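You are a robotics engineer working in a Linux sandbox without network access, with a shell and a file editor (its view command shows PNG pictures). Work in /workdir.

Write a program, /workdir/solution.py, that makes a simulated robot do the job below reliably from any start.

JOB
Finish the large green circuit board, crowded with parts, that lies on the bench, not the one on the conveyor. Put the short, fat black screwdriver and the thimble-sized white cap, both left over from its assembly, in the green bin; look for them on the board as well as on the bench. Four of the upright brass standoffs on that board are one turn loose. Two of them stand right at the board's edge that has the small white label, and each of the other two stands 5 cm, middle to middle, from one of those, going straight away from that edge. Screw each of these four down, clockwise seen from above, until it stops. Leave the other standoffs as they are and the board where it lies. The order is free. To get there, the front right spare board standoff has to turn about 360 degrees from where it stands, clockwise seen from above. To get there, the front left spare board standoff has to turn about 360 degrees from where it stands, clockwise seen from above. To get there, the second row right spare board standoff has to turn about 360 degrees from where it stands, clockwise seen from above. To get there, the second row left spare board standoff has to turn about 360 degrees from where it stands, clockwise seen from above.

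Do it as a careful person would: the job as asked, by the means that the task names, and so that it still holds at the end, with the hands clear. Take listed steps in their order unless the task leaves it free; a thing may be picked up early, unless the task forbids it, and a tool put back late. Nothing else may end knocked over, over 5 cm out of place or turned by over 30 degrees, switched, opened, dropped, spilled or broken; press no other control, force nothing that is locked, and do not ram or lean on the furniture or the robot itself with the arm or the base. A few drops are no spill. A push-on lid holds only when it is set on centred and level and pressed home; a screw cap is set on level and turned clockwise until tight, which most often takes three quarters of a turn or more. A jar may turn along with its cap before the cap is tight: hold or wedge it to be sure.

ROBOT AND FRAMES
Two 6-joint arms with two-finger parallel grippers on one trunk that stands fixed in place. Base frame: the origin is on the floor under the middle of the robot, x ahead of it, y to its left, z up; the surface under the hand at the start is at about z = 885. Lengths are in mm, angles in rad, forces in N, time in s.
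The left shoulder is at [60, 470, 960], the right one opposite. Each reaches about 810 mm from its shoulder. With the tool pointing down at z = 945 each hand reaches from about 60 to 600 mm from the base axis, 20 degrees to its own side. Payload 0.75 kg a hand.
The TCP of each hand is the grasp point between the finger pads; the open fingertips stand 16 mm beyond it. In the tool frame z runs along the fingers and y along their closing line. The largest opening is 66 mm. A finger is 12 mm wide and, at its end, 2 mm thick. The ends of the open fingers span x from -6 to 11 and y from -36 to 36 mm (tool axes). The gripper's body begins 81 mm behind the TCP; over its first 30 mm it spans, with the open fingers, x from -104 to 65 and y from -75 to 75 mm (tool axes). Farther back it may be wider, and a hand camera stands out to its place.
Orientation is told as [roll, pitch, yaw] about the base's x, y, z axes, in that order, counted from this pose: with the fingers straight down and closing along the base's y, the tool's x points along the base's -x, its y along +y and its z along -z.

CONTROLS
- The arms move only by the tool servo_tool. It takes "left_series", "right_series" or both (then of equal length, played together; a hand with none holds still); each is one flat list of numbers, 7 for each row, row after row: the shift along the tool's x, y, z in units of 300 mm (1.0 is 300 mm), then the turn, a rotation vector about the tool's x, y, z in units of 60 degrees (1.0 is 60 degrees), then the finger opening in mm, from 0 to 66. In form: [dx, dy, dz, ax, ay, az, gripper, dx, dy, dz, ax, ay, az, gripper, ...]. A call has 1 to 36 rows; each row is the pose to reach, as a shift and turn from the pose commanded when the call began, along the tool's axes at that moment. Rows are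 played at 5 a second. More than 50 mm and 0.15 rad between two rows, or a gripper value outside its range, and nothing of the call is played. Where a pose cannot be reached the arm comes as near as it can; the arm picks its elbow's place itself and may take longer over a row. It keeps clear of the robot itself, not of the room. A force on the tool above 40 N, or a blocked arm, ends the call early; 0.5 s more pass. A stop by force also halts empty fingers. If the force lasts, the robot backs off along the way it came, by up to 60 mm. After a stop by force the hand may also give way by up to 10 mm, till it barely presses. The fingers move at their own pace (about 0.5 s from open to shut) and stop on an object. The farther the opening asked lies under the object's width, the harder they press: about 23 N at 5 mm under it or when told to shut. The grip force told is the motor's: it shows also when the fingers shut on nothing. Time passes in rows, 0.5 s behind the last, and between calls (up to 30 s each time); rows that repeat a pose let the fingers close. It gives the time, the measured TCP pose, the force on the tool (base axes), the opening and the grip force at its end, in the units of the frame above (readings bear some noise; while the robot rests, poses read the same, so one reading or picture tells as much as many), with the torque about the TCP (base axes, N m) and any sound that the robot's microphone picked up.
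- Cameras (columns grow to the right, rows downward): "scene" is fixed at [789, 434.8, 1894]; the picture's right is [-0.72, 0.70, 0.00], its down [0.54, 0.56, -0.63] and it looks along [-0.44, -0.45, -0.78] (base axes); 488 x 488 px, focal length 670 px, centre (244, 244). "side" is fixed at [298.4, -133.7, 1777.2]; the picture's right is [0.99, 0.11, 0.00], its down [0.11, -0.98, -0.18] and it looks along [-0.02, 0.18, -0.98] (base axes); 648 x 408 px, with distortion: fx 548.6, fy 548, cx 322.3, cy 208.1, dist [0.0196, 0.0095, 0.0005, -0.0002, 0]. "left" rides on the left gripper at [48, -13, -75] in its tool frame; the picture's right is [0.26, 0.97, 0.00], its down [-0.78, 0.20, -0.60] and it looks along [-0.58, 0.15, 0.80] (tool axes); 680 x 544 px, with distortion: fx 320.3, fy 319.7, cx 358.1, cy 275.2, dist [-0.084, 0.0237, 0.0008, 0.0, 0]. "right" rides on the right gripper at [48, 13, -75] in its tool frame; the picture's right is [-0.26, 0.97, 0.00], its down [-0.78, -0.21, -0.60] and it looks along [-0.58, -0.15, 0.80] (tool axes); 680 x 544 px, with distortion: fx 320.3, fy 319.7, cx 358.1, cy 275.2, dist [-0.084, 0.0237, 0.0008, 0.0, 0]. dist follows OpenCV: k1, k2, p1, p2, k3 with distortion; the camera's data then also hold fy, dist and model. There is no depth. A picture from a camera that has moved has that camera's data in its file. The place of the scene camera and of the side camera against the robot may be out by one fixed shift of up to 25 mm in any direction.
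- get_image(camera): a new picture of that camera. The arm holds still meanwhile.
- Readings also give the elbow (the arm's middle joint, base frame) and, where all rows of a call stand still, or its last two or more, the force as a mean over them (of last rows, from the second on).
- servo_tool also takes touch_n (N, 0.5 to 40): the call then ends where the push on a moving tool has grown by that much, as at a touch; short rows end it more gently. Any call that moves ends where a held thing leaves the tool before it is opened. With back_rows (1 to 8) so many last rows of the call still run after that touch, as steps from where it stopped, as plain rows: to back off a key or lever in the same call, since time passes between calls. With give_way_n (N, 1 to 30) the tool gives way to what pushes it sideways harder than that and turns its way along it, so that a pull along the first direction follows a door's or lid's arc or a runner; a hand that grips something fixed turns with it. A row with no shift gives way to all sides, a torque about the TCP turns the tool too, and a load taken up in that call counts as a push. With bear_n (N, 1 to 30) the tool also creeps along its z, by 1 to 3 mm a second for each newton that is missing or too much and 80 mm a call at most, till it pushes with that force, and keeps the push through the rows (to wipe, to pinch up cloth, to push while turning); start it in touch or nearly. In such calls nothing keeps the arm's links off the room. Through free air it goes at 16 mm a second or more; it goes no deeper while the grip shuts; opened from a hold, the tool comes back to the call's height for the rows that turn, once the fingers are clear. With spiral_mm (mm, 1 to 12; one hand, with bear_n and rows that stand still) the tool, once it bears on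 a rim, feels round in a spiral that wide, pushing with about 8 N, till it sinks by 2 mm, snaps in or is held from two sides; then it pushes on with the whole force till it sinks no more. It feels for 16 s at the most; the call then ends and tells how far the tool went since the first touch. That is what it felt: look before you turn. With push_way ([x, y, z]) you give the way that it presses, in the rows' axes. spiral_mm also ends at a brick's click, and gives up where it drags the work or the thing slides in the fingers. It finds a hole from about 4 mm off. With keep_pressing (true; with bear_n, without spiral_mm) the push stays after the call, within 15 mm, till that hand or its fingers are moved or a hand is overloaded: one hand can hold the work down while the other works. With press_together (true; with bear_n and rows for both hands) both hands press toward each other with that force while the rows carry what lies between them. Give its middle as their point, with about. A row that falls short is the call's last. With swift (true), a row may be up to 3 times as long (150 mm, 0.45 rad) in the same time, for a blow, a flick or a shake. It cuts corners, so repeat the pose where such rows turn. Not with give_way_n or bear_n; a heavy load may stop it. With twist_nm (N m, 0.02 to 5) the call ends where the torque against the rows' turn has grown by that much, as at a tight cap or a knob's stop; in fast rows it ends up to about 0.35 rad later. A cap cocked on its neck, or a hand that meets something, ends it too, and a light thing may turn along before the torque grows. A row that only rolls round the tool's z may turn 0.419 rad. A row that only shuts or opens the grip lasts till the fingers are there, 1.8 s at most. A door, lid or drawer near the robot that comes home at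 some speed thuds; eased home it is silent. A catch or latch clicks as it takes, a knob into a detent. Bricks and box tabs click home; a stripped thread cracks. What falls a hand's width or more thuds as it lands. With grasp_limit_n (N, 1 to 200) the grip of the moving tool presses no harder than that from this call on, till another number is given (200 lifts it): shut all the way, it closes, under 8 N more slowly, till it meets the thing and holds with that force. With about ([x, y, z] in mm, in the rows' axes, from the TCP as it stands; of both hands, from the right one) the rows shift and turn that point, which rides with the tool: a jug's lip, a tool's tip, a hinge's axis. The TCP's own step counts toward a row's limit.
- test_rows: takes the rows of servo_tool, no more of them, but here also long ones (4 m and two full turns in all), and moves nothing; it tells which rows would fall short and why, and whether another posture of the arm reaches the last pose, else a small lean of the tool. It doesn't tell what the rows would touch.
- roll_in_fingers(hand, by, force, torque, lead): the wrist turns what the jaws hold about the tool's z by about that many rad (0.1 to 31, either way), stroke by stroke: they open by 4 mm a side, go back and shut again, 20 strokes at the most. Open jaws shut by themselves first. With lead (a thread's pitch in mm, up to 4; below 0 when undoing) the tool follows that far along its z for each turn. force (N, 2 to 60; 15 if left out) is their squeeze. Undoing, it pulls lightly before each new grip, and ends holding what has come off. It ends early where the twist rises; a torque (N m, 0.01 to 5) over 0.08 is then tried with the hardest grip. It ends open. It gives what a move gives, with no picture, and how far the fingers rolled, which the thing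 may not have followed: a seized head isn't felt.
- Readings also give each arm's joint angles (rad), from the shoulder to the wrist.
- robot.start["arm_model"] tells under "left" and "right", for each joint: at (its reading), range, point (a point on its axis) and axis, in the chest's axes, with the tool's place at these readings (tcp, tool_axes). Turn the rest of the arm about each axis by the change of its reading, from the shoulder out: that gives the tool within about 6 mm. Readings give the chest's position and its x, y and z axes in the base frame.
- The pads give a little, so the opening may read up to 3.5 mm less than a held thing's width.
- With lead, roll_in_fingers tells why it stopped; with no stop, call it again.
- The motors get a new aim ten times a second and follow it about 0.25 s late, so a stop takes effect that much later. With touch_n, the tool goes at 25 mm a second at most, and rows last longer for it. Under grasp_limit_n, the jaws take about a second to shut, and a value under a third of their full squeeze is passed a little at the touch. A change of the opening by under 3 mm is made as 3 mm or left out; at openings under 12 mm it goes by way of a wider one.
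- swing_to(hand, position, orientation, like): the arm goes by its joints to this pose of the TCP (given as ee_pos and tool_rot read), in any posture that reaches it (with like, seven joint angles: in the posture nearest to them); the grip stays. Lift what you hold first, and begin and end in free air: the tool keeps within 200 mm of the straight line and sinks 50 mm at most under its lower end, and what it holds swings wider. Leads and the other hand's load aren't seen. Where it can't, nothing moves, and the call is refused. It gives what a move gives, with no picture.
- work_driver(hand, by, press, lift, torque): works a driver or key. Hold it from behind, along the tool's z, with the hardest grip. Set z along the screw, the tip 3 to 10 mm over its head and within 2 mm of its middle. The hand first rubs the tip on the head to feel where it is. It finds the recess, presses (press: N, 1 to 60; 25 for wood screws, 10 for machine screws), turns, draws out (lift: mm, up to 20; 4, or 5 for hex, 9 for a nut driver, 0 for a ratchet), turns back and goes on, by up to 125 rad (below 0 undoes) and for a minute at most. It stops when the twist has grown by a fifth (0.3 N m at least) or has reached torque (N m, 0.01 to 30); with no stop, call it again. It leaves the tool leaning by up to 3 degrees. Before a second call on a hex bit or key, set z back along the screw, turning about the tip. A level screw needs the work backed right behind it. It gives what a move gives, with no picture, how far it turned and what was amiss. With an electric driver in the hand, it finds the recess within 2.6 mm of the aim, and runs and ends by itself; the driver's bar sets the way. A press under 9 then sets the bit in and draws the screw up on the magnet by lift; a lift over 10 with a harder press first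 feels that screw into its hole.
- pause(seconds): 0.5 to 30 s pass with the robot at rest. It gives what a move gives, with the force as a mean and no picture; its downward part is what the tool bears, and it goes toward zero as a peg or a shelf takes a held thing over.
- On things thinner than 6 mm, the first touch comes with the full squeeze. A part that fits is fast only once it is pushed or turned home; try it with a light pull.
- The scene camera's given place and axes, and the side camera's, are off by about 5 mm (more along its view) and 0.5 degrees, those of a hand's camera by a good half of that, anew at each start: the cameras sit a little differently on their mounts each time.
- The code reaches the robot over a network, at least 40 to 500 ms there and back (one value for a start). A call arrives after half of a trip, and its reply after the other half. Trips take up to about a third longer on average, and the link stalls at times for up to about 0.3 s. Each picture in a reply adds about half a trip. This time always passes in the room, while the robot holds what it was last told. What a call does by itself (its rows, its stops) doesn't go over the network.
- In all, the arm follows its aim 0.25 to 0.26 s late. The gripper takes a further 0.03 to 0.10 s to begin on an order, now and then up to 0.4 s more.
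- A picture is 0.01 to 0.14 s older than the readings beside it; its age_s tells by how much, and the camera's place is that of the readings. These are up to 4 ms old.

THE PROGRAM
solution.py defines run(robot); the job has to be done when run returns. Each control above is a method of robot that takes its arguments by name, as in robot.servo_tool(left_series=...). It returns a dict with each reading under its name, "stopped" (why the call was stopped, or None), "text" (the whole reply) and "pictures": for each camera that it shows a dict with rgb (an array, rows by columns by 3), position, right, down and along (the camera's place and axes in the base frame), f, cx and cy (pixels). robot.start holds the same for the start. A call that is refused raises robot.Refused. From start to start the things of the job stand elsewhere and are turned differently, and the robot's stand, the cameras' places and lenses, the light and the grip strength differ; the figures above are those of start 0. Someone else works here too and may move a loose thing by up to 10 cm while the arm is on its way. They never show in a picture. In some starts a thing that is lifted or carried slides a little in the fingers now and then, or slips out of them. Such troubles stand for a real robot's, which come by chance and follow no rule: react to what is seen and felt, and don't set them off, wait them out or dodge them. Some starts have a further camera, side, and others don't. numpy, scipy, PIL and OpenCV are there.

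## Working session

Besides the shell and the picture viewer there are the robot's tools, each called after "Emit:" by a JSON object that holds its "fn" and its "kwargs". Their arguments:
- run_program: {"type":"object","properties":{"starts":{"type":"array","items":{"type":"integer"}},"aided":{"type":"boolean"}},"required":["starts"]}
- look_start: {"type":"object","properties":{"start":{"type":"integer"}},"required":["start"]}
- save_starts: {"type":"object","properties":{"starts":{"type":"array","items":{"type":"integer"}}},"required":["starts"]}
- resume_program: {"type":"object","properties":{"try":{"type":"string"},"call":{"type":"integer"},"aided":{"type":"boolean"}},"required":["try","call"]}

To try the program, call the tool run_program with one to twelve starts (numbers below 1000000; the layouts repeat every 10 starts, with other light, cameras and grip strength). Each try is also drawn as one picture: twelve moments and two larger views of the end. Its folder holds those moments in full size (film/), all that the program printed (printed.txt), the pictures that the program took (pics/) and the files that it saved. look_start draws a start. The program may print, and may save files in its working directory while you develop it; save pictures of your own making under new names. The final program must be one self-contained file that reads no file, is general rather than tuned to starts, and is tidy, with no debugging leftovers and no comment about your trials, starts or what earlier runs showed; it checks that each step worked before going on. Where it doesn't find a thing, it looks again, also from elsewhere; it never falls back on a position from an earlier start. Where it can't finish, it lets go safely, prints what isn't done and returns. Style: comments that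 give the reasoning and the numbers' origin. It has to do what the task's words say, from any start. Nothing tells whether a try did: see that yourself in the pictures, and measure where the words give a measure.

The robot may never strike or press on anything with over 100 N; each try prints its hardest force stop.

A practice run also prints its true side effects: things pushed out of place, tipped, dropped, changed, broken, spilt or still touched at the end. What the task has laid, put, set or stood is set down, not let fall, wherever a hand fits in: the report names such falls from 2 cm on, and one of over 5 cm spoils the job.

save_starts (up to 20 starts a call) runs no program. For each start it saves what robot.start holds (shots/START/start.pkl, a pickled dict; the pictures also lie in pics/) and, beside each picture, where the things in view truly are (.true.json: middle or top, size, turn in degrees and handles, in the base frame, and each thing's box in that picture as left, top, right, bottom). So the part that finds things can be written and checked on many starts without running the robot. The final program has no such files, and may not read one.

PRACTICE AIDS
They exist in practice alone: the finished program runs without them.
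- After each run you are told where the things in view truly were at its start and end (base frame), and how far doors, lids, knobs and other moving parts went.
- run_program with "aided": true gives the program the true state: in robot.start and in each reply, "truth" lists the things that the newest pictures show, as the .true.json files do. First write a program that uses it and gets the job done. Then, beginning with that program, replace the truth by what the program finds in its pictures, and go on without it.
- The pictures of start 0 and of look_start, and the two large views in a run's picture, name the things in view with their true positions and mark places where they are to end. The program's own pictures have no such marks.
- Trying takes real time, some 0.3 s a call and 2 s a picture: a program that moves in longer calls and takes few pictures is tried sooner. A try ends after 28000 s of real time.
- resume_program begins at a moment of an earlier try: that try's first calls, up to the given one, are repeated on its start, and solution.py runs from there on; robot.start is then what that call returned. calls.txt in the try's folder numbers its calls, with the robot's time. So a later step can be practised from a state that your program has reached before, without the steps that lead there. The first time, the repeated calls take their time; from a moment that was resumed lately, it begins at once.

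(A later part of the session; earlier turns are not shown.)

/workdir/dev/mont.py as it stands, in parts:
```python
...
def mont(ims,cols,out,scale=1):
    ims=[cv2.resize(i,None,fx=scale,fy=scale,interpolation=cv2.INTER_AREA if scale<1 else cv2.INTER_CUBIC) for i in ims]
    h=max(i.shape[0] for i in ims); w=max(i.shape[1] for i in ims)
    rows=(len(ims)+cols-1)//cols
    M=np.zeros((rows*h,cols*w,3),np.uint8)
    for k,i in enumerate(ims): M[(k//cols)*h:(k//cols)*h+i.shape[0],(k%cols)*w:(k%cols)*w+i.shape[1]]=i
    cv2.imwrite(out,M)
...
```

Emit:
{"fn": "run_program", "kwargs": {"starts": [1,2,3,14,5,7,8,16], "aided": true}}

```text
start 1: the program ran to its end; ended at 51 s after 36 calls; force stops 0; side effects: none; picture: runs/004_start1/film.png
truly, at the start (base frame, mm): stubby screwdriver middle [410.0, 120.0, 903.0], turned -90.0 degrees; green pass bin top [376.0, -181.0, 888.0], turned 87.0 degrees; front right spare board standoff middle [261.0, 42.0, 903.0], turned to 1080.0 degrees (shut 0.0, open 1440.0); front left spare board standoff middle [264.0, 197.0, 903.0], turned to 1080.0 degrees (shut 0.0, open 1440.0); second row right spare board standoff middle [314.0, 44.0, 903.0], turned to 1080.0 degrees (shut 0.0, open 1440.0); second row left spare board standoff middle [314.0, 202.0, 903.0], turned to 1080.0 degrees (shut 0.0, open 1440.0); white dust cap middle [429.0, 8.0, 894.0], turned 172.0 degrees; third row left spare board standoff middle [364.0, 200.0, 902.0], turned to 1440.0 degrees (shut 0.0, open 1440.0); left edge near spare board standoff middle [356.0, 258.0, 902.0], turned to 1440.0 degrees (shut 0.0, open 1440.0); second row middle spare board standoff middle [291.0, 114.0, 902.0], turned to 1440.0 degrees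 (shut 0.0, open 1440.0); spare circuit board middle [380.0, 150.0, 902.0], turned -90.0 degrees; third row right spare board standoff middle [368.0, 114.0, 902.0], turned to 1440.0 degrees (shut 0.0, open 1440.0); left edge far spare board standoff middle [397.0, 258.0, 902.0], turned to 1440.0 degrees (shut 0.0, open 1440.0); green pass bin middle [376.0, -180.0, 907.0], turned 87.0 degrees; rear left spare board standoff middle [479.0, 193.0, 902.0], turned to 1440.0 degrees (shut 0.0, open 1440.0); rear right spare board standoff middle [482.0, 42.0, 902.0], turned to 1440.0 degrees (shut 0.0, open 1440.0)
truly, at the end (base frame, mm): stubby screwdriver middle [410.0, 120.0, 903.0], turned -90.0 degrees; green pass bin top [376.0, -181.0, 888.0], turned 87.0 degrees; front right spare board standoff middle [261.0, 42.0, 903.0], turned to 1080.0 degrees (shut 0.0, open 1440.0); front left spare board standoff middle [264.0, 197.0, 903.0], turned to 1080.0 degrees (shut 0.0, open 1440.0); second row right spare board standoff middle [314.0, 44.0, 903.0], turned to 1080.0 degrees (shut 0.0, open 1440.0); second row left spare board standoff middle [314.0, 202.0, 903.0], turned to 1080.0 degrees (shut 0.0, open 1440.0); white dust cap middle [429.0, 8.0, 894.0], turned 172.0 degrees; green pass bin middle [376.0, -180.0, 907.0], turned 87.0 degrees; left edge near spare board standoff middle [356.0, 258.0, 902.0], turned to 1440.0 degrees (shut 0.0, open 1440.0); orange driver cord middle [558.0, -39.0, 892.0]; third row left spare board standoff middle [364.0, 200.0, 902.0], turned to 1440.0 degrees (shut 0.0, open 1440.0); left edge far spare board standoff middle [397.0, 258.0, 902.0], turned to 1440.0 degrees (shut 0.0, open 1440.0); rear right spare board standoff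 middle [482.0, 42.0, 902.0], turned to 1440.0 degrees (shut 0.0, open 1440.0); second row middle spare board standoff middle [291.0, 114.0, 902.0], turned to 1440.0 degrees (shut 0.0, open 1440.0); spare circuit board middle [380.0, 150.0, 902.0], turned -90.0 degrees; third row right spare board standoff middle [368.0, 114.0, 902.0], turned to 1440.0 degrees (shut 0.0, open 1440.0)
truly, parts that move: front right spare board standoff turns from 0 (shut) to 1440 (open) degrees: 1080 at the start, 1080 to 1080 on the way, 1080 at the end; front left spare board standoff turns from 0 (shut) to 1440 (open) degrees: 1080 at the start, 1080 to 1080 on the way, 1080 at the end; second row right spare board standoff turns from 0 (shut) to 1440 (open) degrees: 1080 at the start, 1080 to 1080 on the way, 1080 at the end; second row left spare board standoff turns from 0 (shut) to 1440 (open) degrees: 1080 at the start, 1080 to 1080 on the way, 1080 at the end; third row left spare board standoff turns from 0 (shut) to 1440 (open) degrees: 1440 at the start, 1440 to 1440 on the way, 1440 at the end; left edge near spare board standoff turns from 0 (shut) to 1440 (open) degrees: 1440 at the start, 1440 to 1440 on the way, 1440 at the end; second row middle spare board standoff turns from 0 (shut) to 1440 (open) degrees: 1440 at the start, 1440 to 1440 on the way, 1440 at the end; third row right spare board standoff turns from 0 (shut) to 1440 (open) degrees: 1440 at the start, 1440 to 1440 on the way, 1440 at the end

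start 2: the program ran to its end; ended at 45 s after 36 calls; force stops 0; side effects: none; picture: runs/004_start2/film.png
truly, at the start (base frame, mm): stubby screwdriver middle [460.0, 70.0, 903.0], turned -90.0 degrees; green pass bin top [384.0, -114.0, 888.0], turned -92.0 degrees; front right spare board standoff middle [311.0, -8.0, 903.0], turned to 1080.0 degrees (shut 0.0, open 1440.0); front left spare board standoff middle [314.0, 147.0, 903.0], turned to 1080.0 degrees (shut 0.0, open 1440.0); second row right spare board standoff middle [364.0, -6.0, 903.0], turned to 1080.0 degrees (shut 0.0, open 1440.0); second row left spare board standoff middle [364.0, 152.0, 903.0], turned to 1080.0 degrees (shut 0.0, open 1440.0); white dust cap middle [523.0, -93.0, 894.0], turned 19.0 degrees; second row middle spare board standoff middle [341.0, 64.0, 902.0], turned to 1440.0 degrees (shut 0.0, open 1440.0); green pass bin middle [384.0, -116.0, 907.0], turned -92.0 degrees; third row left spare board standoff middle [414.0, 150.0, 902.0], turned to 1440.0 degrees (shut 0.0, open 1440.0); third row right spare board standoff middle [418.0, 64.0, 902.0], turned to 1440.0 degrees (shut 0.0, open 1440.0); spare circuit board middle [430.0, 100.0, 902.0], turned -90.0 degrees; left edge near spare board standoff middle [406.0, 208.0, 902.0], turned to 1440.0 degrees (shut 0.0, open 1440.0); left edge far spare board standoff middle [447.0, 208.0, 902.0], turned to 1440.0 degrees (shut 0.0, open 1440.0); rear left spare board standoff middle [529.0, 143.0, 902.0], turned to 1440.0 degrees (shut 0.0, open 1440.0); rear right spare board standoff middle [532.0, -8.0, 902.0], turned to 1440.0 degrees (shut 0.0, open 1440.0)
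truly, at the end (base frame, mm): stubby screwdriver middle [460.0, 70.0, 903.0], turned -90.0 degrees; green pass bin top [384.0, -114.0, 888.0], turned -92.0 degrees; front right spare board standoff middle [311.0, -8.0, 903.0], turned to 1080.0 degrees (shut 0.0, open 1440.0); front left spare board standoff middle [314.0, 147.0, 903.0], turned to 1080.0 degrees (shut 0.0, open 1440.0); second row right spare board standoff middle [364.0, -6.0, 903.0], turned to 1080.0 degrees (shut 0.0, open 1440.0); second row left spare board standoff middle [364.0, 152.0, 903.0], turned to 1080.0 degrees (shut 0.0, open 1440.0); white dust cap middle [523.0, -93.0, 894.0], turned 19.0 degrees; green pass bin middle [384.0, -116.0, 907.0], turned -92.0 degrees; rear right spare board standoff middle [532.0, -8.0, 902.0], turned to 1440.0 degrees (shut 0.0, open 1440.0); third row right spare board standoff middle [418.0, 64.0, 902.0], turned to 1440.0 degrees (shut 0.0, open 1440.0); second row middle spare board standoff middle [341.0, 64.0, 902.0], turned to 1440.0 degrees (shut 0.0, open 1440.0); orange driver cord middle [608.0, -89.0, 892.0]; spare circuit board middle [430.0, 100.0, 902.0], turned -90.0 degrees; left edge near spare board standoff middle [406.0, 208.0, 902.0], turned to 1440.0 degrees (shut 0.0, open 1440.0); third row left spare board standoff middle [414.0, 150.0, 902.0], turned to 1440.0 degrees (shut 0.0, open 1440.0); left edge far spare board standoff middle [447.0, 208.0, 902.0], turned to 1440.0 degrees (shut 0.0, open 1440.0)
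truly, parts that move: front right spare board standoff turns from 0 (shut) to 1440 (open) degrees: 1080 at the start, 1080 to 1080 on the way, 1080 at the end; front left spare board standoff turns from 0 (shut) to 1440 (open) degrees: 1080 at the start, 1080 to 1080 on the way, 1080 at the end; second row right spare board standoff turns from 0 (shut) to 1440 (open) degrees: 1080 at the start, 1080 to 1080 on the way, 1080 at the end; second row left spare board standoff turns from 0 (shut) to 1440 (open) degrees: 1080 at the start, 1080 to 1080 on the way, 1080 at the end; second row middle spare board standoff turns from 0 (shut) to 1440 (open) degrees: 1440 at the start, 1440 to 1440 on the way, 1440 at the end; third row left spare board standoff turns from 0 (shut) to 1440 (open) degrees: 1440 at the start, 1440 to 1440 on the way, 1440 at the end; third row right spare board standoff turns from 0 (shut) to 1440 (open) degrees: 1440 at the start, 1440 to 1440 on the way, 1440 at the end; left edge near spare board standoff turns from 0 (shut) to 1440 (open) degrees: 1440 at the start, 1440 to 1440 on the way, 1440 at the end

start 3: the program ran to its end; ended at 62 s after 36 calls; force stops 0; side effects: none; picture: runs/004_start3/film.png
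truly, at the start (base frame, mm): stubby screwdriver middle [410.0, 20.0, 903.0], turned -90.0 degrees; green pass bin top [282.0, -257.0, 888.0], turned 111.0 degrees; front right spare board standoff middle [261.0, -58.0, 903.0], turned to 1080.0 degrees (shut 0.0, open 1440.0); front left spare board standoff middle [264.0, 97.0, 903.0], turned to 1080.0 degrees (shut 0.0, open 1440.0); second row right spare board standoff middle [314.0, -56.0, 903.0], turned to 1080.0 degrees (shut 0.0, open 1440.0); second row left spare board standoff middle [314.0, 102.0, 903.0], turned to 1080.0 degrees (shut 0.0, open 1440.0); white dust cap middle [472.0, -130.0, 894.0], turned 65.0 degrees; green pass bin middle [281.0, -256.0, 907.0], turned 111.0 degrees; second row middle spare board standoff middle [291.0, 14.0, 902.0], turned to 1440.0 degrees (shut 0.0, open 1440.0); third row left spare board standoff middle [364.0, 100.0, 902.0], turned to 1440.0 degrees (shut 0.0, open 1440.0); left edge near spare board standoff middle [356.0, 158.0, 902.0], turned to 1440.0 degrees (shut 0.0, open 1440.0); third row right spare board standoff middle [368.0, 14.0, 902.0], turned to 1440.0 degrees (shut 0.0, open 1440.0); spare circuit board middle [380.0, 50.0, 902.0], turned -90.0 degrees; left edge far spare board standoff middle [397.0, 158.0, 902.0], turned to 1440.0 degrees (shut 0.0, open 1440.0); rear left spare board standoff middle [479.0, 93.0, 902.0], turned to 1440.0 degrees (shut 0.0, open 1440.0); rear right spare board standoff middle [482.0, -58.0, 902.0], turned to 1440.0 degrees (shut 0.0, open 1440.0)
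truly, at the end (base frame, mm): stubby screwdriver middle [412.0, 20.0, 903.0], turned -85.0 degrees; green pass bin top [282.0, -257.0, 888.0], turned 111.0 degrees; front right spare board standoff middle [261.0, -58.0, 903.0], turned to 1080.0 degrees (shut 0.0, open 1440.0); front left spare board standoff middle [264.0, 97.0, 903.0], turned to 1080.0 degrees (shut 0.0, open 1440.0); second row right spare board standoff middle [314.0, -56.0, 903.0], turned to 1080.0 degrees (shut 0.0, open 1440.0); second row left spare board standoff middle [314.0, 102.0, 903.0], turned to 1080.0 degrees (shut 0.0, open 1440.0); white dust cap middle [472.0, -130.0, 894.0], turned 65.0 degrees; green pass bin middle [281.0, -256.0, 907.0], turned 111.0 degrees; left edge near spare board standoff middle [356.0, 158.0, 902.0], turned to 1440.0 degrees (shut 0.0, open 1440.0); second row middle spare board standoff middle [291.0, 14.0, 902.0], turned to 1440.0 degrees (shut 0.0, open 1440.0); left edge far spare board standoff middle [397.0, 158.0, 902.0], turned to 1440.0 degrees (shut 0.0, open 1440.0); rear right spare board standoff middle [482.0, -58.0, 902.0], turned to 1440.0 degrees (shut 0.0, open 1440.0); third row right spare board standoff middle [368.0, 14.0, 902.0], turned to 1440.0 degrees (shut 0.0, open 1440.0); third row left spare board standoff middle [364.0, 100.0, 902.0], turned to 1440.0 degrees (shut 0.0, open 1440.0); orange driver cord middle [558.0, -139.0, 892.0]; spare circuit board middle [380.0, 50.0, 902.0], turned -90.0 degrees
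truly, parts that move: front right spare board standoff turns from 0 (shut) to 1440 (open) degrees: 1080 at the start, 1080 to 1080 on the way, 1080 at the end; front left spare board standoff turns from 0 (shut) to 1440 (open) degrees: 1080 at the start, 1080 to 1080 on the way, 1080 at the end; second row right spare board standoff turns from 0 (shut) to 1440 (open) degrees: 1080 at the start, 1080 to 1080 on the way, 1080 at the end; second row left spare board standoff turns from 0 (shut) to 1440 (open) degrees: 1080 at the start, 1080 to 1080 on the way, 1080 at the end; second row middle spare board standoff turns from 0 (shut) to 1440 (open) degrees: 1440 at the start, 1440 to 1440 on the way, 1440 at the end; third row left spare board standoff turns from 0 (shut) to 1440 (open) degrees: 1440 at the start, 1440 to 1440 on the way, 1440 at the end; left edge near spare board standoff turns from 0 (shut) to 1440 (open) degrees: 1440 at the start, 1440 to 1440 on the way, 1440 at the end; third row right spare board standoff turns from 0 (shut) to 1440 (open) degrees: 1440 at the start, 1440 to 1440 on the way, 1440 at the end

start 14: the program ran to its end; ended at 55 s after 36 calls; force stops 0; side effects: none; picture: runs/004_start14/film.png
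truly, at the start (base frame, mm): stubby screwdriver middle [460.0, 120.0, 903.0], turned -90.0 degrees; green pass bin top [426.0, -162.0, 888.0], turned -156.0 degrees; front right spare board standoff middle [311.0, 42.0, 903.0], turned to 1080.0 degrees (shut 0.0, open 1440.0); front left spare board standoff middle [314.0, 197.0, 903.0], turned to 1080.0 degrees (shut 0.0, open 1440.0); second row right spare board standoff middle [364.0, 44.0, 903.0], turned to 1080.0 degrees (shut 0.0, open 1440.0); second row left spare board standoff middle [364.0, 202.0, 903.0], turned to 1080.0 degrees (shut 0.0, open 1440.0); white dust cap middle [478.0, 4.0, 894.0], turned -76.0 degrees; second row middle spare board standoff middle [341.0, 114.0, 902.0], turned to 1440.0 degrees (shut 0.0, open 1440.0); third row left spare board standoff middle [414.0, 200.0, 902.0], turned to 1440.0 degrees (shut 0.0, open 1440.0); left edge near spare board standoff middle [406.0, 258.0, 902.0], turned to 1440.0 degrees (shut 0.0, open 1440.0); green pass bin middle [425.0, -163.0, 907.0], turned -156.0 degrees; third row right spare board standoff middle [418.0, 114.0, 902.0], turned to 1440.0 degrees (shut 0.0, open 1440.0); spare circuit board middle [430.0, 150.0, 902.0], turned -90.0 degrees; left edge far spare board standoff middle [447.0, 258.0, 902.0], turned to 1440.0 degrees (shut 0.0, open 1440.0); rear left spare board standoff middle [529.0, 193.0, 902.0], turned to 1440.0 degrees (shut 0.0, open 1440.0); rear right spare board standoff middle [532.0, 42.0, 902.0], turned to 1440.0 degrees (shut 0.0, open 1440.0)
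truly, at the end (base frame, mm): stubby screwdriver middle [460.0, 120.0, 903.0], turned -90.0 degrees; green pass bin top [426.0, -162.0, 888.0], turned -156.0 degrees; front right spare board standoff middle [311.0, 42.0, 903.0], turned to 1080.0 degrees (shut 0.0, open 1440.0); front left spare board standoff middle [314.0, 197.0, 903.0], turned to 1080.0 degrees (shut 0.0, open 1440.0); second row right spare board standoff middle [364.0, 44.0, 903.0], turned to 1080.0 degrees (shut 0.0, open 1440.0); second row left spare board standoff middle [364.0, 202.0, 903.0], turned to 1080.0 degrees (shut 0.0, open 1440.0); white dust cap middle [478.0, 4.0, 894.0], turned -76.0 degrees; green pass bin middle [425.0, -163.0, 907.0], turned -156.0 degrees; orange driver cord middle [608.0, -39.0, 892.0]; rear right spare board standoff middle [532.0, 42.0, 902.0], turned to 1440.0 degrees (shut 0.0, open 1440.0); left edge near spare board standoff middle [406.0, 258.0, 902.0], turned to 1440.0 degrees (shut 0.0, open 1440.0); third row left spare board standoff middle [414.0, 200.0, 902.0], turned to 1440.0 degrees (shut 0.0, open 1440.0); left edge far spare board standoff middle [447.0, 258.0, 902.0], turned to 1440.0 degrees (shut 0.0, open 1440.0); second row middle spare board standoff middle [341.0, 114.0, 902.0], turned to 1440.0 degrees (shut 0.0, open 1440.0); third row right spare board standoff middle [418.0, 114.0, 902.0], turned to 1440.0 degrees (shut 0.0, open 1440.0); spare circuit board middle [430.0, 150.0, 902.0], turned -90.0 degrees
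truly, parts that move: front right spare board standoff turns from 0 (shut) to 1440 (open) degrees: 1080 at the start, 1080 to 1080 on the way, 1080 at the end; front left spare board standoff turns from 0 (shut) to 1440 (open) degrees: 1080 at the start, 1080 to 1080 on the way, 1080 at the end; second row right spare board standoff turns from 0 (shut) to 1440 (open) degrees: 1080 at the start, 1080 to 1080 on the way, 1080 at the end; second row left spare board standoff turns from 0 (shut) to 1440 (open) degrees: 1080 at the start, 1080 to 1080 on the way, 1080 at the end; second row middle spare board standoff turns from 0 (shut) to 1440 (open) degrees: 1440 at the start, 1440 to 1440 on the way, 1440 at the end; third row left spare board standoff turns from 0 (shut) to 1440 (open) degrees: 1440 at the start, 1440 to 1440 on the way, 1440 at the end; left edge near spare board standoff turns from 0 (shut) to 1440 (open) degrees: 1440 at the start, 1440 to 1440 on the way, 1440 at the end; third row right spare board standoff turns from 0 (shut) to 1440 (open) degrees: 1440 at the start, 1440 to 1440 on the way, 1440 at the end

start 5: the program ran to its end; ended at 44 s after 36 calls; force stops 0; side effects: none; picture: runs/004_start5/film.png
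truly, at the start (base frame, mm): stubby screwdriver middle [410.0, 120.0, 903.0], turned -90.0 degrees; green pass bin top [338.0, -101.0, 888.0], turned -60.0 degrees; front right spare board standoff middle [261.0, 42.0, 903.0], turned to 1080.0 degrees (shut 0.0, open 1440.0); front left spare board standoff middle [264.0, 197.0, 903.0], turned to 1080.0 degrees (shut 0.0, open 1440.0); second row right spare board standoff middle [314.0, 44.0, 903.0], turned to 1080.0 degrees (shut 0.0, open 1440.0); second row left spare board standoff middle [314.0, 202.0, 903.0], turned to 1080.0 degrees (shut 0.0, open 1440.0); white dust cap middle [452.0, 3.0, 894.0], turned -89.0 degrees; green pass bin middle [339.0, -102.0, 907.0], turned -60.0 degrees; left edge near spare board standoff middle [356.0, 258.0, 902.0], turned to 1440.0 degrees (shut 0.0, open 1440.0); third row left spare board standoff middle [364.0, 200.0, 902.0], turned to 1440.0 degrees (shut 0.0, open 1440.0); second row middle spare board standoff middle [291.0, 114.0, 902.0], turned to 1440.0 degrees (shut 0.0, open 1440.0); left edge far spare board standoff middle [397.0, 258.0, 902.0], turned to 1440.0 degrees (shut 0.0, open 1440.0); spare circuit board middle [380.0, 150.0, 902.0], turned -90.0 degrees; third row right spare board standoff middle [368.0, 114.0, 902.0], turned to 1440.0 degrees (shut 0.0, open 1440.0); rear right spare board standoff middle [482.0, 42.0, 902.0], turned to 1440.0 degrees (shut 0.0, open 1440.0); rear left spare board standoff middle [479.0, 193.0, 902.0], turned to 1440.0 degrees (shut 0.0, open 1440.0)
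truly, at the end (base frame, mm): stubby screwdriver middle [410.0, 120.0, 903.0], turned -90.0 degrees; green pass bin top [338.0, -101.0, 888.0], turned -60.0 degrees; front right spare board standoff middle [261.0, 42.0, 903.0], turned to 1080.0 degrees (shut 0.0, open 1440.0); front left spare board standoff middle [264.0, 197.0, 903.0], turned to 1080.0 degrees (shut 0.0, open 1440.0); second row right spare board standoff middle [314.0, 44.0, 903.0], turned to 1080.0 degrees (shut 0.0, open 1440.0); second row left spare board standoff middle [314.0, 202.0, 903.0], turned to 1080.0 degrees (shut 0.0, open 1440.0); white dust cap middle [452.0, 3.0, 894.0], turned -89.0 degrees; green pass bin middle [339.0, -102.0, 907.0], turned -60.0 degrees; rear right spare board standoff middle [482.0, 42.0, 902.0], turned to 1440.0 degrees (shut 0.0, open 1440.0); third row right spare board standoff middle [368.0, 114.0, 902.0], turned to 1440.0 degrees (shut 0.0, open 1440.0); second row middle spare board standoff middle [291.0, 114.0, 902.0], turned to 1440.0 degrees (shut 0.0, open 1440.0); left edge near spare board standoff middle [356.0, 258.0, 902.0], turned to 1440.0 degrees (shut 0.0, open 1440.0); orange driver cord middle [558.0, -39.0, 892.0]; third row left spare board standoff middle [364.0, 200.0, 902.0], turned to 1440.0 degrees (shut 0.0, open 1440.0); left edge far spare board standoff middle [397.0, 258.0, 902.0], turned to 1440.0 degrees (shut 0.0, open 1440.0); spare circuit board middle [380.0, 150.0, 902.0], turned -90.0 degrees
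truly, parts that move: front right spare board standoff turns from 0 (shut) to 1440 (open) degrees: 1080 at the start, 1080 to 1080 on the way, 1080 at the end; front left spare board standoff turns from 0 (shut) to 1440 (open) degrees: 1080 at the start, 1080 to 1080 on the way, 1080 at the end; second row right spare board standoff turns from 0 (shut) to 1440 (open) degrees: 1080 at the start, 1080 to 1080 on the way, 1080 at the end; second row left spare board standoff turns from 0 (shut) to 1440 (open) degrees: 1080 at the start, 1080 to 1080 on the way, 1080 at the end; left edge near spare board standoff turns from 0 (shut) to 1440 (open) degrees: 1440 at the start, 1440 to 1440 on the way, 1440 at the end; third row left spare board standoff turns from 0 (shut) to 1440 (open) degrees: 1440 at the start, 1440 to 1440 on the way, 1440 at the end; second row middle spare board standoff turns from 0 (shut) to 1440 (open) degrees: 1440 at the start, 1440 to 1440 on the way, 1440 at the end; left edge far spare board standoff turns from 0 (shut) to 1440 (open) degrees: 1440 at the start, 1440 to 1440 on the way, 1440 at the end

start 7: the program ran to its end; ended at 49 s after 36 calls; force stops 0; side effects: none; picture: runs/004_start7/film.png
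truly, at the start (base frame, mm): stubby screwdriver middle [460.0, 70.0, 903.0], turned -90.0 degrees; green pass bin top [423.0, -225.0, 888.0], turned 119.0 degrees; front right spare board standoff middle [311.0, -8.0, 903.0], turned to 1080.0 degrees (shut 0.0, open 1440.0); front left spare board standoff middle [314.0, 147.0, 903.0], turned to 1080.0 degrees (shut 0.0, open 1440.0); second row right spare board standoff middle [364.0, -6.0, 903.0], turned to 1080.0 degrees (shut 0.0, open 1440.0); second row left spare board standoff middle [364.0, 152.0, 903.0], turned to 1080.0 degrees (shut 0.0, open 1440.0); white dust cap middle [510.0, -53.0, 894.0], turned -88.0 degrees; second row middle spare board standoff middle [341.0, 64.0, 902.0], turned to 1440.0 degrees (shut 0.0, open 1440.0); third row left spare board standoff middle [414.0, 150.0, 902.0], turned to 1440.0 degrees (shut 0.0, open 1440.0); third row right spare board standoff middle [418.0, 64.0, 902.0], turned to 1440.0 degrees (shut 0.0, open 1440.0); spare circuit board middle [430.0, 100.0, 902.0], turned -90.0 degrees; left edge near spare board standoff middle [406.0, 208.0, 902.0], turned to 1440.0 degrees (shut 0.0, open 1440.0); green pass bin middle [422.0, -224.0, 907.0], turned 119.0 degrees; left edge far spare board standoff middle [447.0, 208.0, 902.0], turned to 1440.0 degrees (shut 0.0, open 1440.0); rear left spare board standoff middle [529.0, 143.0, 902.0], turned to 1440.0 degrees (shut 0.0, open 1440.0); rear right spare board standoff middle [532.0, -8.0, 902.0], turned to 1440.0 degrees (shut 0.0, open 1440.0)
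truly, at the end (base frame, mm): stubby screwdriver middle [461.0, 70.0, 903.0], turned -88.0 degrees; green pass bin top [423.0, -225.0, 888.0], turned 119.0 degrees; front right spare board standoff middle [311.0, -8.0, 903.0], turned to 1080.0 degrees (shut 0.0, open 1440.0); front left spare board standoff middle [314.0, 147.0, 903.0], turned to 1080.0 degrees (shut 0.0, open 1440.0); second row right spare board standoff middle [364.0, -6.0, 903.0], turned to 1080.0 degrees (shut 0.0, open 1440.0); second row left spare board standoff middle [364.0, 152.0, 903.0], turned to 1080.0 degrees (shut 0.0, open 1440.0); white dust cap middle [510.0, -53.0, 894.0], turned -88.0 degrees; green pass bin middle [422.0, -224.0, 907.0], turned 119.0 degrees; orange driver cord middle [608.0, -89.0, 892.0]; rear right spare board standoff middle [532.0, -8.0, 902.0], turned to 1440.0 degrees (shut 0.0, open 1440.0); left edge near spare board standoff middle [406.0, 208.0, 902.0], turned to 1440.0 degrees (shut 0.0, open 1440.0); left edge far spare board standoff middle [447.0, 208.0, 902.0], turned to 1440.0 degrees (shut 0.0, open 1440.0); third row left spare board standoff middle [414.0, 150.0, 902.0], turned to 1440.0 degrees (shut 0.0, open 1440.0); third row right spare board standoff middle [418.0, 64.0, 902.0], turned to 1440.0 degrees (shut 0.0, open 1440.0); second row middle spare board standoff middle [341.0, 64.0, 902.0], turned to 1440.0 degrees (shut 0.0, open 1440.0); spare circuit board middle [430.0, 100.0, 902.0], turned -90.0 degrees
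truly, parts that move: front right spare board standoff turns from 0 (shut) to 1440 (open) degrees: 1080 at the start, 1080 to 1080 on the way, 1080 at the end; front left spare board standoff turns from 0 (shut) to 1440 (open) degrees: 1080 at the start, 1080 to 1080 on the way, 1080 at the end; second row right spare board standoff turns from 0 (shut) to 1440 (open) degrees: 1080 at the start, 1080 to 1080 on the way, 1080 at the end; second row left spare board standoff turns from 0 (shut) to 1440 (open) degrees: 1080 at the start, 1080 to 1080 on the way, 1080 at the end; second row middle spare board standoff turns from 0 (shut) to 1440 (open) degrees: 1440 at the start, 1440 to 1440 on the way, 1440 at the end; third row left spare board standoff turns from 0 (shut) to 1440 (open) degrees: 1440 at the start, 1440 to 1440 on the way, 1440 at the end; third row right spare board standoff turns from 0 (shut) to 1440 (open) degrees: 1440 at the start, 1440 to 1440 on the way, 1440 at the end; left edge near spare board standoff turns from 0 (shut) to 1440 (open) degrees: 1440 at the start, 1440 to 1440 on the way, 1440 at the end

start 8: the program ran to its end; ended at 47 s after 36 calls; force stops 0; side effects: none; picture: runs/004_start8/film.png
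truly, at the start (base frame, mm): stubby screwdriver middle [460.0, 20.0, 903.0], turned -90.0 degrees; green pass bin top [331.0, -285.0, 888.0], turned -87.0 degrees; front right spare board standoff middle [311.0, -58.0, 903.0], turned to 1080.0 degrees (shut 0.0, open 1440.0); front left spare board standoff middle [314.0, 97.0, 903.0], turned to 1080.0 degrees (shut 0.0, open 1440.0); second row right spare board standoff middle [364.0, -56.0, 903.0], turned to 1080.0 degrees (shut 0.0, open 1440.0); second row left spare board standoff middle [364.0, 102.0, 903.0], turned to 1080.0 degrees (shut 0.0, open 1440.0); white dust cap middle [520.0, -214.0, 894.0], turned 2.0 degrees; second row middle spare board standoff middle [341.0, 14.0, 902.0], turned to 1440.0 degrees (shut 0.0, open 1440.0); green pass bin middle [331.0, -286.0, 907.0], turned -87.0 degrees; third row left spare board standoff middle [414.0, 100.0, 902.0], turned to 1440.0 degrees (shut 0.0, open 1440.0); third row right spare board standoff middle [418.0, 14.0, 902.0], turned to 1440.0 degrees (shut 0.0, open 1440.0); spare circuit board middle [430.0, 50.0, 902.0], turned -90.0 degrees; left edge near spare board standoff middle [406.0, 158.0, 902.0], turned to 1440.0 degrees (shut 0.0, open 1440.0); left edge far spare board standoff middle [447.0, 158.0, 902.0], turned to 1440.0 degrees (shut 0.0, open 1440.0); rear left spare board standoff middle [529.0, 93.0, 902.0], turned to 1440.0 degrees (shut 0.0, open 1440.0); rear right spare board standoff middle [532.0, -58.0, 902.0], turned to 1440.0 degrees (shut 0.0, open 1440.0)
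truly, at the end (base frame, mm): stubby screwdriver middle [469.0, 23.0, 903.0], turned -70.0 degrees; green pass bin top [331.0, -285.0, 888.0], turned -87.0 degrees; front right spare board standoff middle [311.0, -58.0, 903.0], turned to 1080.0 degrees (shut 0.0, open 1440.0); front left spare board standoff middle [314.0, 97.0, 903.0], turned to 1080.0 degrees (shut 0.0, open 1440.0); second row right spare board standoff middle [364.0, -56.0, 903.0], turned to 1080.0 degrees (shut 0.0, open 1440.0); second row left spare board standoff middle [364.0, 102.0, 903.0], turned to 1080.0 degrees (shut 0.0, open 1440.0); white dust cap middle [520.0, -214.0, 894.0], turned 2.0 degrees; green pass bin middle [331.0, -286.0, 907.0], turned -87.0 degrees; left edge near spare board standoff middle [406.0, 158.0, 902.0], turned to 1440.0 degrees (shut 0.0, open 1440.0); second row middle spare board standoff middle [341.0, 14.0, 902.0], turned to 1440.0 degrees (shut 0.0, open 1440.0); left edge far spare board standoff middle [447.0, 158.0, 902.0], turned to 1440.0 degrees (shut 0.0, open 1440.0); rear right spare board standoff middle [532.0, -58.0, 902.0], turned to 1440.0 degrees (shut 0.0, open 1440.0); orange driver cord middle [608.0, -139.0, 892.0]; third row right spare board standoff middle [418.0, 14.0, 902.0], turned to 1440.0 degrees (shut 0.0, open 1440.0); third row left spare board standoff middle [414.0, 100.0, 902.0], turned to 1440.0 degrees (shut 0.0, open 1440.0); spare circuit board middle [430.0, 50.0, 902.0], turned -90.0 degrees
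truly, parts that move: front right spare board standoff turns from 0 (shut) to 1440 (open) degrees: 1080 at the start, 1080 to 1080 on the way, 1080 at the end; front left spare board standoff turns from 0 (shut) to 1440 (open) degrees: 1080 at the start, 1080 to 1080 on the way, 1080 at the end; second row right spare board standoff turns from 0 (shut) to 1440 (open) degrees: 1080 at the start, 1080 to 1080 on the way, 1080 at the end; second row left spare board standoff turns from 0 (shut) to 1440 (open) degrees: 1080 at the start, 1080 to 1080 on the way, 1080 at the end; second row middle spare board standoff turns from 0 (shut) to 1440 (open) degrees: 1440 at the start, 1440 to 1440 on the way, 1440 at the end; third row left spare board standoff turns from 0 (shut) to 1440 (open) degrees: 1440 at the start, 1440 to 1440 on the way, 1440 at the end; third row right spare board standoff turns from 0 (shut) to 1440 (open) degrees: 1440 at the start, 1440 to 1440 on the way, 1440 at the end; left edge near spare board standoff turns from 0 (shut) to 1440 (open) degrees: 1440 at the start, 1440 to 1440 on the way, 1440 at the end

start 16: the program ran to its end; ended at 52 s after 36 calls; force stops 0; side effects: none; picture: runs/004_start16/film.png
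truly, at the start (base frame, mm): stubby screwdriver middle [410.0, 70.0, 903.0], turned -90.0 degrees; green pass bin top [319.0, -228.0, 888.0], turned 6.0 degrees; front right spare board standoff middle [261.0, -8.0, 903.0], turned to 1080.0 degrees (shut 0.0, open 1440.0); front left spare board standoff middle [264.0, 147.0, 903.0], turned to 1080.0 degrees (shut 0.0, open 1440.0); second row right spare board standoff middle [314.0, -6.0, 903.0], turned to 1080.0 degrees (shut 0.0, open 1440.0); second row left spare board standoff middle [314.0, 152.0, 903.0], turned to 1080.0 degrees (shut 0.0, open 1440.0); white dust cap middle [463.0, -58.0, 894.0], turned -33.0 degrees; second row middle spare board standoff middle [291.0, 64.0, 902.0], turned to 1440.0 degrees (shut 0.0, open 1440.0); third row left spare board standoff middle [364.0, 150.0, 902.0], turned to 1440.0 degrees (shut 0.0, open 1440.0); third row right spare board standoff middle [368.0, 64.0, 902.0], turned to 1440.0 degrees (shut 0.0, open 1440.0); spare circuit board middle [380.0, 100.0, 902.0], turned -90.0 degrees; left edge near spare board standoff middle [356.0, 208.0, 902.0], turned to 1440.0 degrees (shut 0.0, open 1440.0); green pass bin middle [320.0, -228.0, 907.0], turned 6.0 degrees; left edge far spare board standoff middle [397.0, 208.0, 902.0], turned to 1440.0 degrees (shut 0.0, open 1440.0); rear left spare board standoff middle [479.0, 143.0, 902.0], turned to 1440.0 degrees (shut 0.0, open 1440.0); rear right spare board standoff middle [482.0, -8.0, 902.0], turned to 1440.0 degrees (shut 0.0, open 1440.0)
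truly, at the end (base frame, mm): stubby screwdriver middle [410.0, 70.0, 903.0], turned -90.0 degrees; green pass bin top [319.0, -228.0, 888.0], turned 6.0 degrees; front right spare board standoff middle [261.0, -8.0, 903.0], turned to 1080.0 degrees (shut 0.0, open 1440.0); front left spare board standoff middle [264.0, 147.0, 903.0], turned to 1080.0 degrees (shut 0.0, open 1440.0); second row right spare board standoff middle [314.0, -6.0, 903.0], turned to 1080.0 degrees (shut 0.0, open 1440.0); second row left spare board standoff middle [314.0, 152.0, 903.0], turned to 1080.0 degrees (shut 0.0, open 1440.0); white dust cap middle [463.0, -58.0, 894.0], turned -33.0 degrees; green pass bin middle [320.0, -228.0, 907.0], turned 6.0 degrees; left edge near spare board standoff middle [356.0, 208.0, 902.0], turned to 1440.0 degrees (shut 0.0, open 1440.0); left edge far spare board standoff middle [397.0, 208.0, 902.0], turned to 1440.0 degrees (shut 0.0, open 1440.0); third row left spare board standoff middle [364.0, 150.0, 902.0], turned to 1440.0 degrees (shut 0.0, open 1440.0); rear right spare board standoff middle [482.0, -8.0, 902.0], turned to 1440.0 degrees (shut 0.0, open 1440.0); orange driver cord middle [558.0, -89.0, 892.0]; second row middle spare board standoff middle [291.0, 64.0, 902.0], turned to 1440.0 degrees (shut 0.0, open 1440.0); third row right spare board standoff middle [368.0, 64.0, 902.0], turned to 1440.0 degrees (shut 0.0, open 1440.0); spare circuit board middle [380.0, 100.0, 902.0], turned -90.0 degrees
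truly, parts that move: front right spare board standoff turns from 0 (shut) to 1440 (open) degrees: 1080 at the start, 1080 to 1080 on the way, 1080 at the end; front left spare board standoff turns from 0 (shut) to 1440 (open) degrees: 1080 at the start, 1080 to 1080 on the way, 1080 at the end; second row right spare board standoff turns from 0 (shut) to 1440 (open) degrees: 1080 at the start, 1080 to 1080 on the way, 1080 at the end; second row left spare board standoff turns from 0 (shut) to 1440 (open) degrees: 1080 at the start, 1080 to 1080 on the way, 1080 at the end; second row middle spare board standoff turns from 0 (shut) to 1440 (open) degrees: 1440 at the start, 1440 to 1440 on the way, 1440 at the end; third row left spare board standoff turns from 0 (shut) to 1440 (open) degrees: 1440 at the start, 1440 to 1440 on the way, 1440 at the end; third row right spare board standoff turns from 0 (shut) to 1440 (open) degrees: 1440 at the start, 1440 to 1440 on the way, 1440 at the end; left edge near spare board standoff turns from 0 (shut) to 1440 (open) degrees: 1440 at the start, 1440 to 1440 on the way, 1440 at the end
```

```bash
cd /workdir
cat > dev/data.py <<'E'
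import pickle,glob,json,numpy as np
def frames(pattern='runs/004_start*'):
    for d in sorted(glob.glob(pattern)):
        for tag,cam,rep in pickle.load(open(d+'/log.pkl','rb')):
            if tag=='start' or cam not in('left','right'): continue
            yield d.split('start')[-1],tag,cam,rep['pictures'][cam],rep['state'],tmap(rep['truth'])
def tmap(tr): return {t['name'].replace(' spare board standoff',''):t for t in tr if 'centre' in t}
def starts(r=range(20)):
    for s in r:
        d=pickle.load(open(f'shots/{s}/start.pkl','rb')); th=[]
        for f in glob.glob(f'shots/{s}/pics/*.true.json'): th+=json.load(open(f))['things']
        for cam in ('left','right'): yield str(s),'start',cam,d['pictures'][cam],d,tmap(th)
BOARD_AT={0:(430,100),1:(380,150),2:(430,100),3:(380,50),4:(430,150),5:(380,150),6:(380,100),7:(430,100),8:(430,50),9:(380,50)}
E
cat > dev/vis.py <<'E'
import numpy as np, cv2
from scipy.spatial.transform import Rotation
from scipy.optimize import least_squares

class View:
    def __init__(self, pic):
        self.rgb = pic['rgb']
        self.K = np.array([[pic['f'], 0, pic['cx']], [0, pic.get('fy', pic['f']), pic['cy']], [0, 0, 1.]])
        self.dist = np.array(pic.get('dist', np.zeros(5)), float)
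        self.R = Rotation.from_matrix(np.column_stack([pic['right'], pic['down'], pic['along']])).as_matrix()
        self.c = np.array(pic['position'], float)

    def project(self, pts):
        cam = (np.asarray(pts, float) - self.c) @ self.R
        z = np.maximum(cam[..., 2], 1e-3)
        x, y = cam[..., 0] / z, cam[..., 1] / z
        r2 = np.minimum(x * x + y * y, 4.0)
        k1, k2, p1, p2, k3 = self.dist
        gain = 1 + r2 * (k1 + r2 * (k2 + r2 * k3))
        u = x * gain + 2 * p1 * x * y + p2 * (r2 + 2 * x * x)
        v = y * gain + 2 * p2 * x * y + p1 * (r2 + 2 * y * y)
        return np.stack([self.K[0, 0] * u + self.K[0, 2], self.K[1, 1] * v + self.K[1, 2]], -1)

    def rays(self, uv):
        n = cv2.undistortPointsIter(np.asarray(uv, float).reshape(-1, 1, 2), self.K, self.dist, None, None, (3, 20, 1e-4))[:, 0]
        return np.column_stack([n, np.ones(len(n))]) @ self.R.T

    def on_plane(self, uv, z):
        d = self.rays(uv)
        return self.c + d * ((z - self.c[2]) / np.minimum(d[:, 2], -1e-3))[:, None]

    def sample(self, img, pts):
        uv = self.project(pts).astype(np.float32)
        return cv2.remap(img, uv[..., 0], uv[..., 1], cv2.INTER_LINEAR)

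def grid(centre, half, step, z):
    t = np.arange(-half, half + step / 2, step)
    X, Y = np.meshgrid(centre[0] + t, centre[1] + t, indexing='ij')
    return np.dstack([X, Y, np.full_like(X, z)])

TOP=917.5
STANDOFFS=np.array([[311,-8],[314,147],[364,-6],[364,152],[341,64],[414,150],[418,64],[406,208],[447,208],[532,-8],[529,143]],float)-[430,100]

def ring_map(view,G,step):
    uv=view.project(G).astype(np.float32)
    im=cv2.remap(view.rgb.astype(np.float32),uv[...,0],uv[...,1],cv2.INTER_CUBIC)
    return im
E
cat > dev/t3.py <<'E'
import sys; sys.path.insert(0,'dev')
from data import *; from vis import *; from mont import mont
ims=[]
for s,tag,cam,pic,st,tr in list(starts([1,3,5,6,8,9,11,13,17,19]))+list(frames('runs/004_start[123]')):
    if cam!='left' or tag not in('start','survey','board'): continue
    v=View(pic); b=np.array(BOARD_AT[int(s)%10])
    ims.append(ring_map(v,grid(b+[-90,10],60,0.4,TOP),0.4).clip(0,255).astype(np.uint8)[...,::-1])
mont(ims[:15],5,'v/a.png',1.2)
E
python3 dev/t3.py
```

```text
(no output)
```

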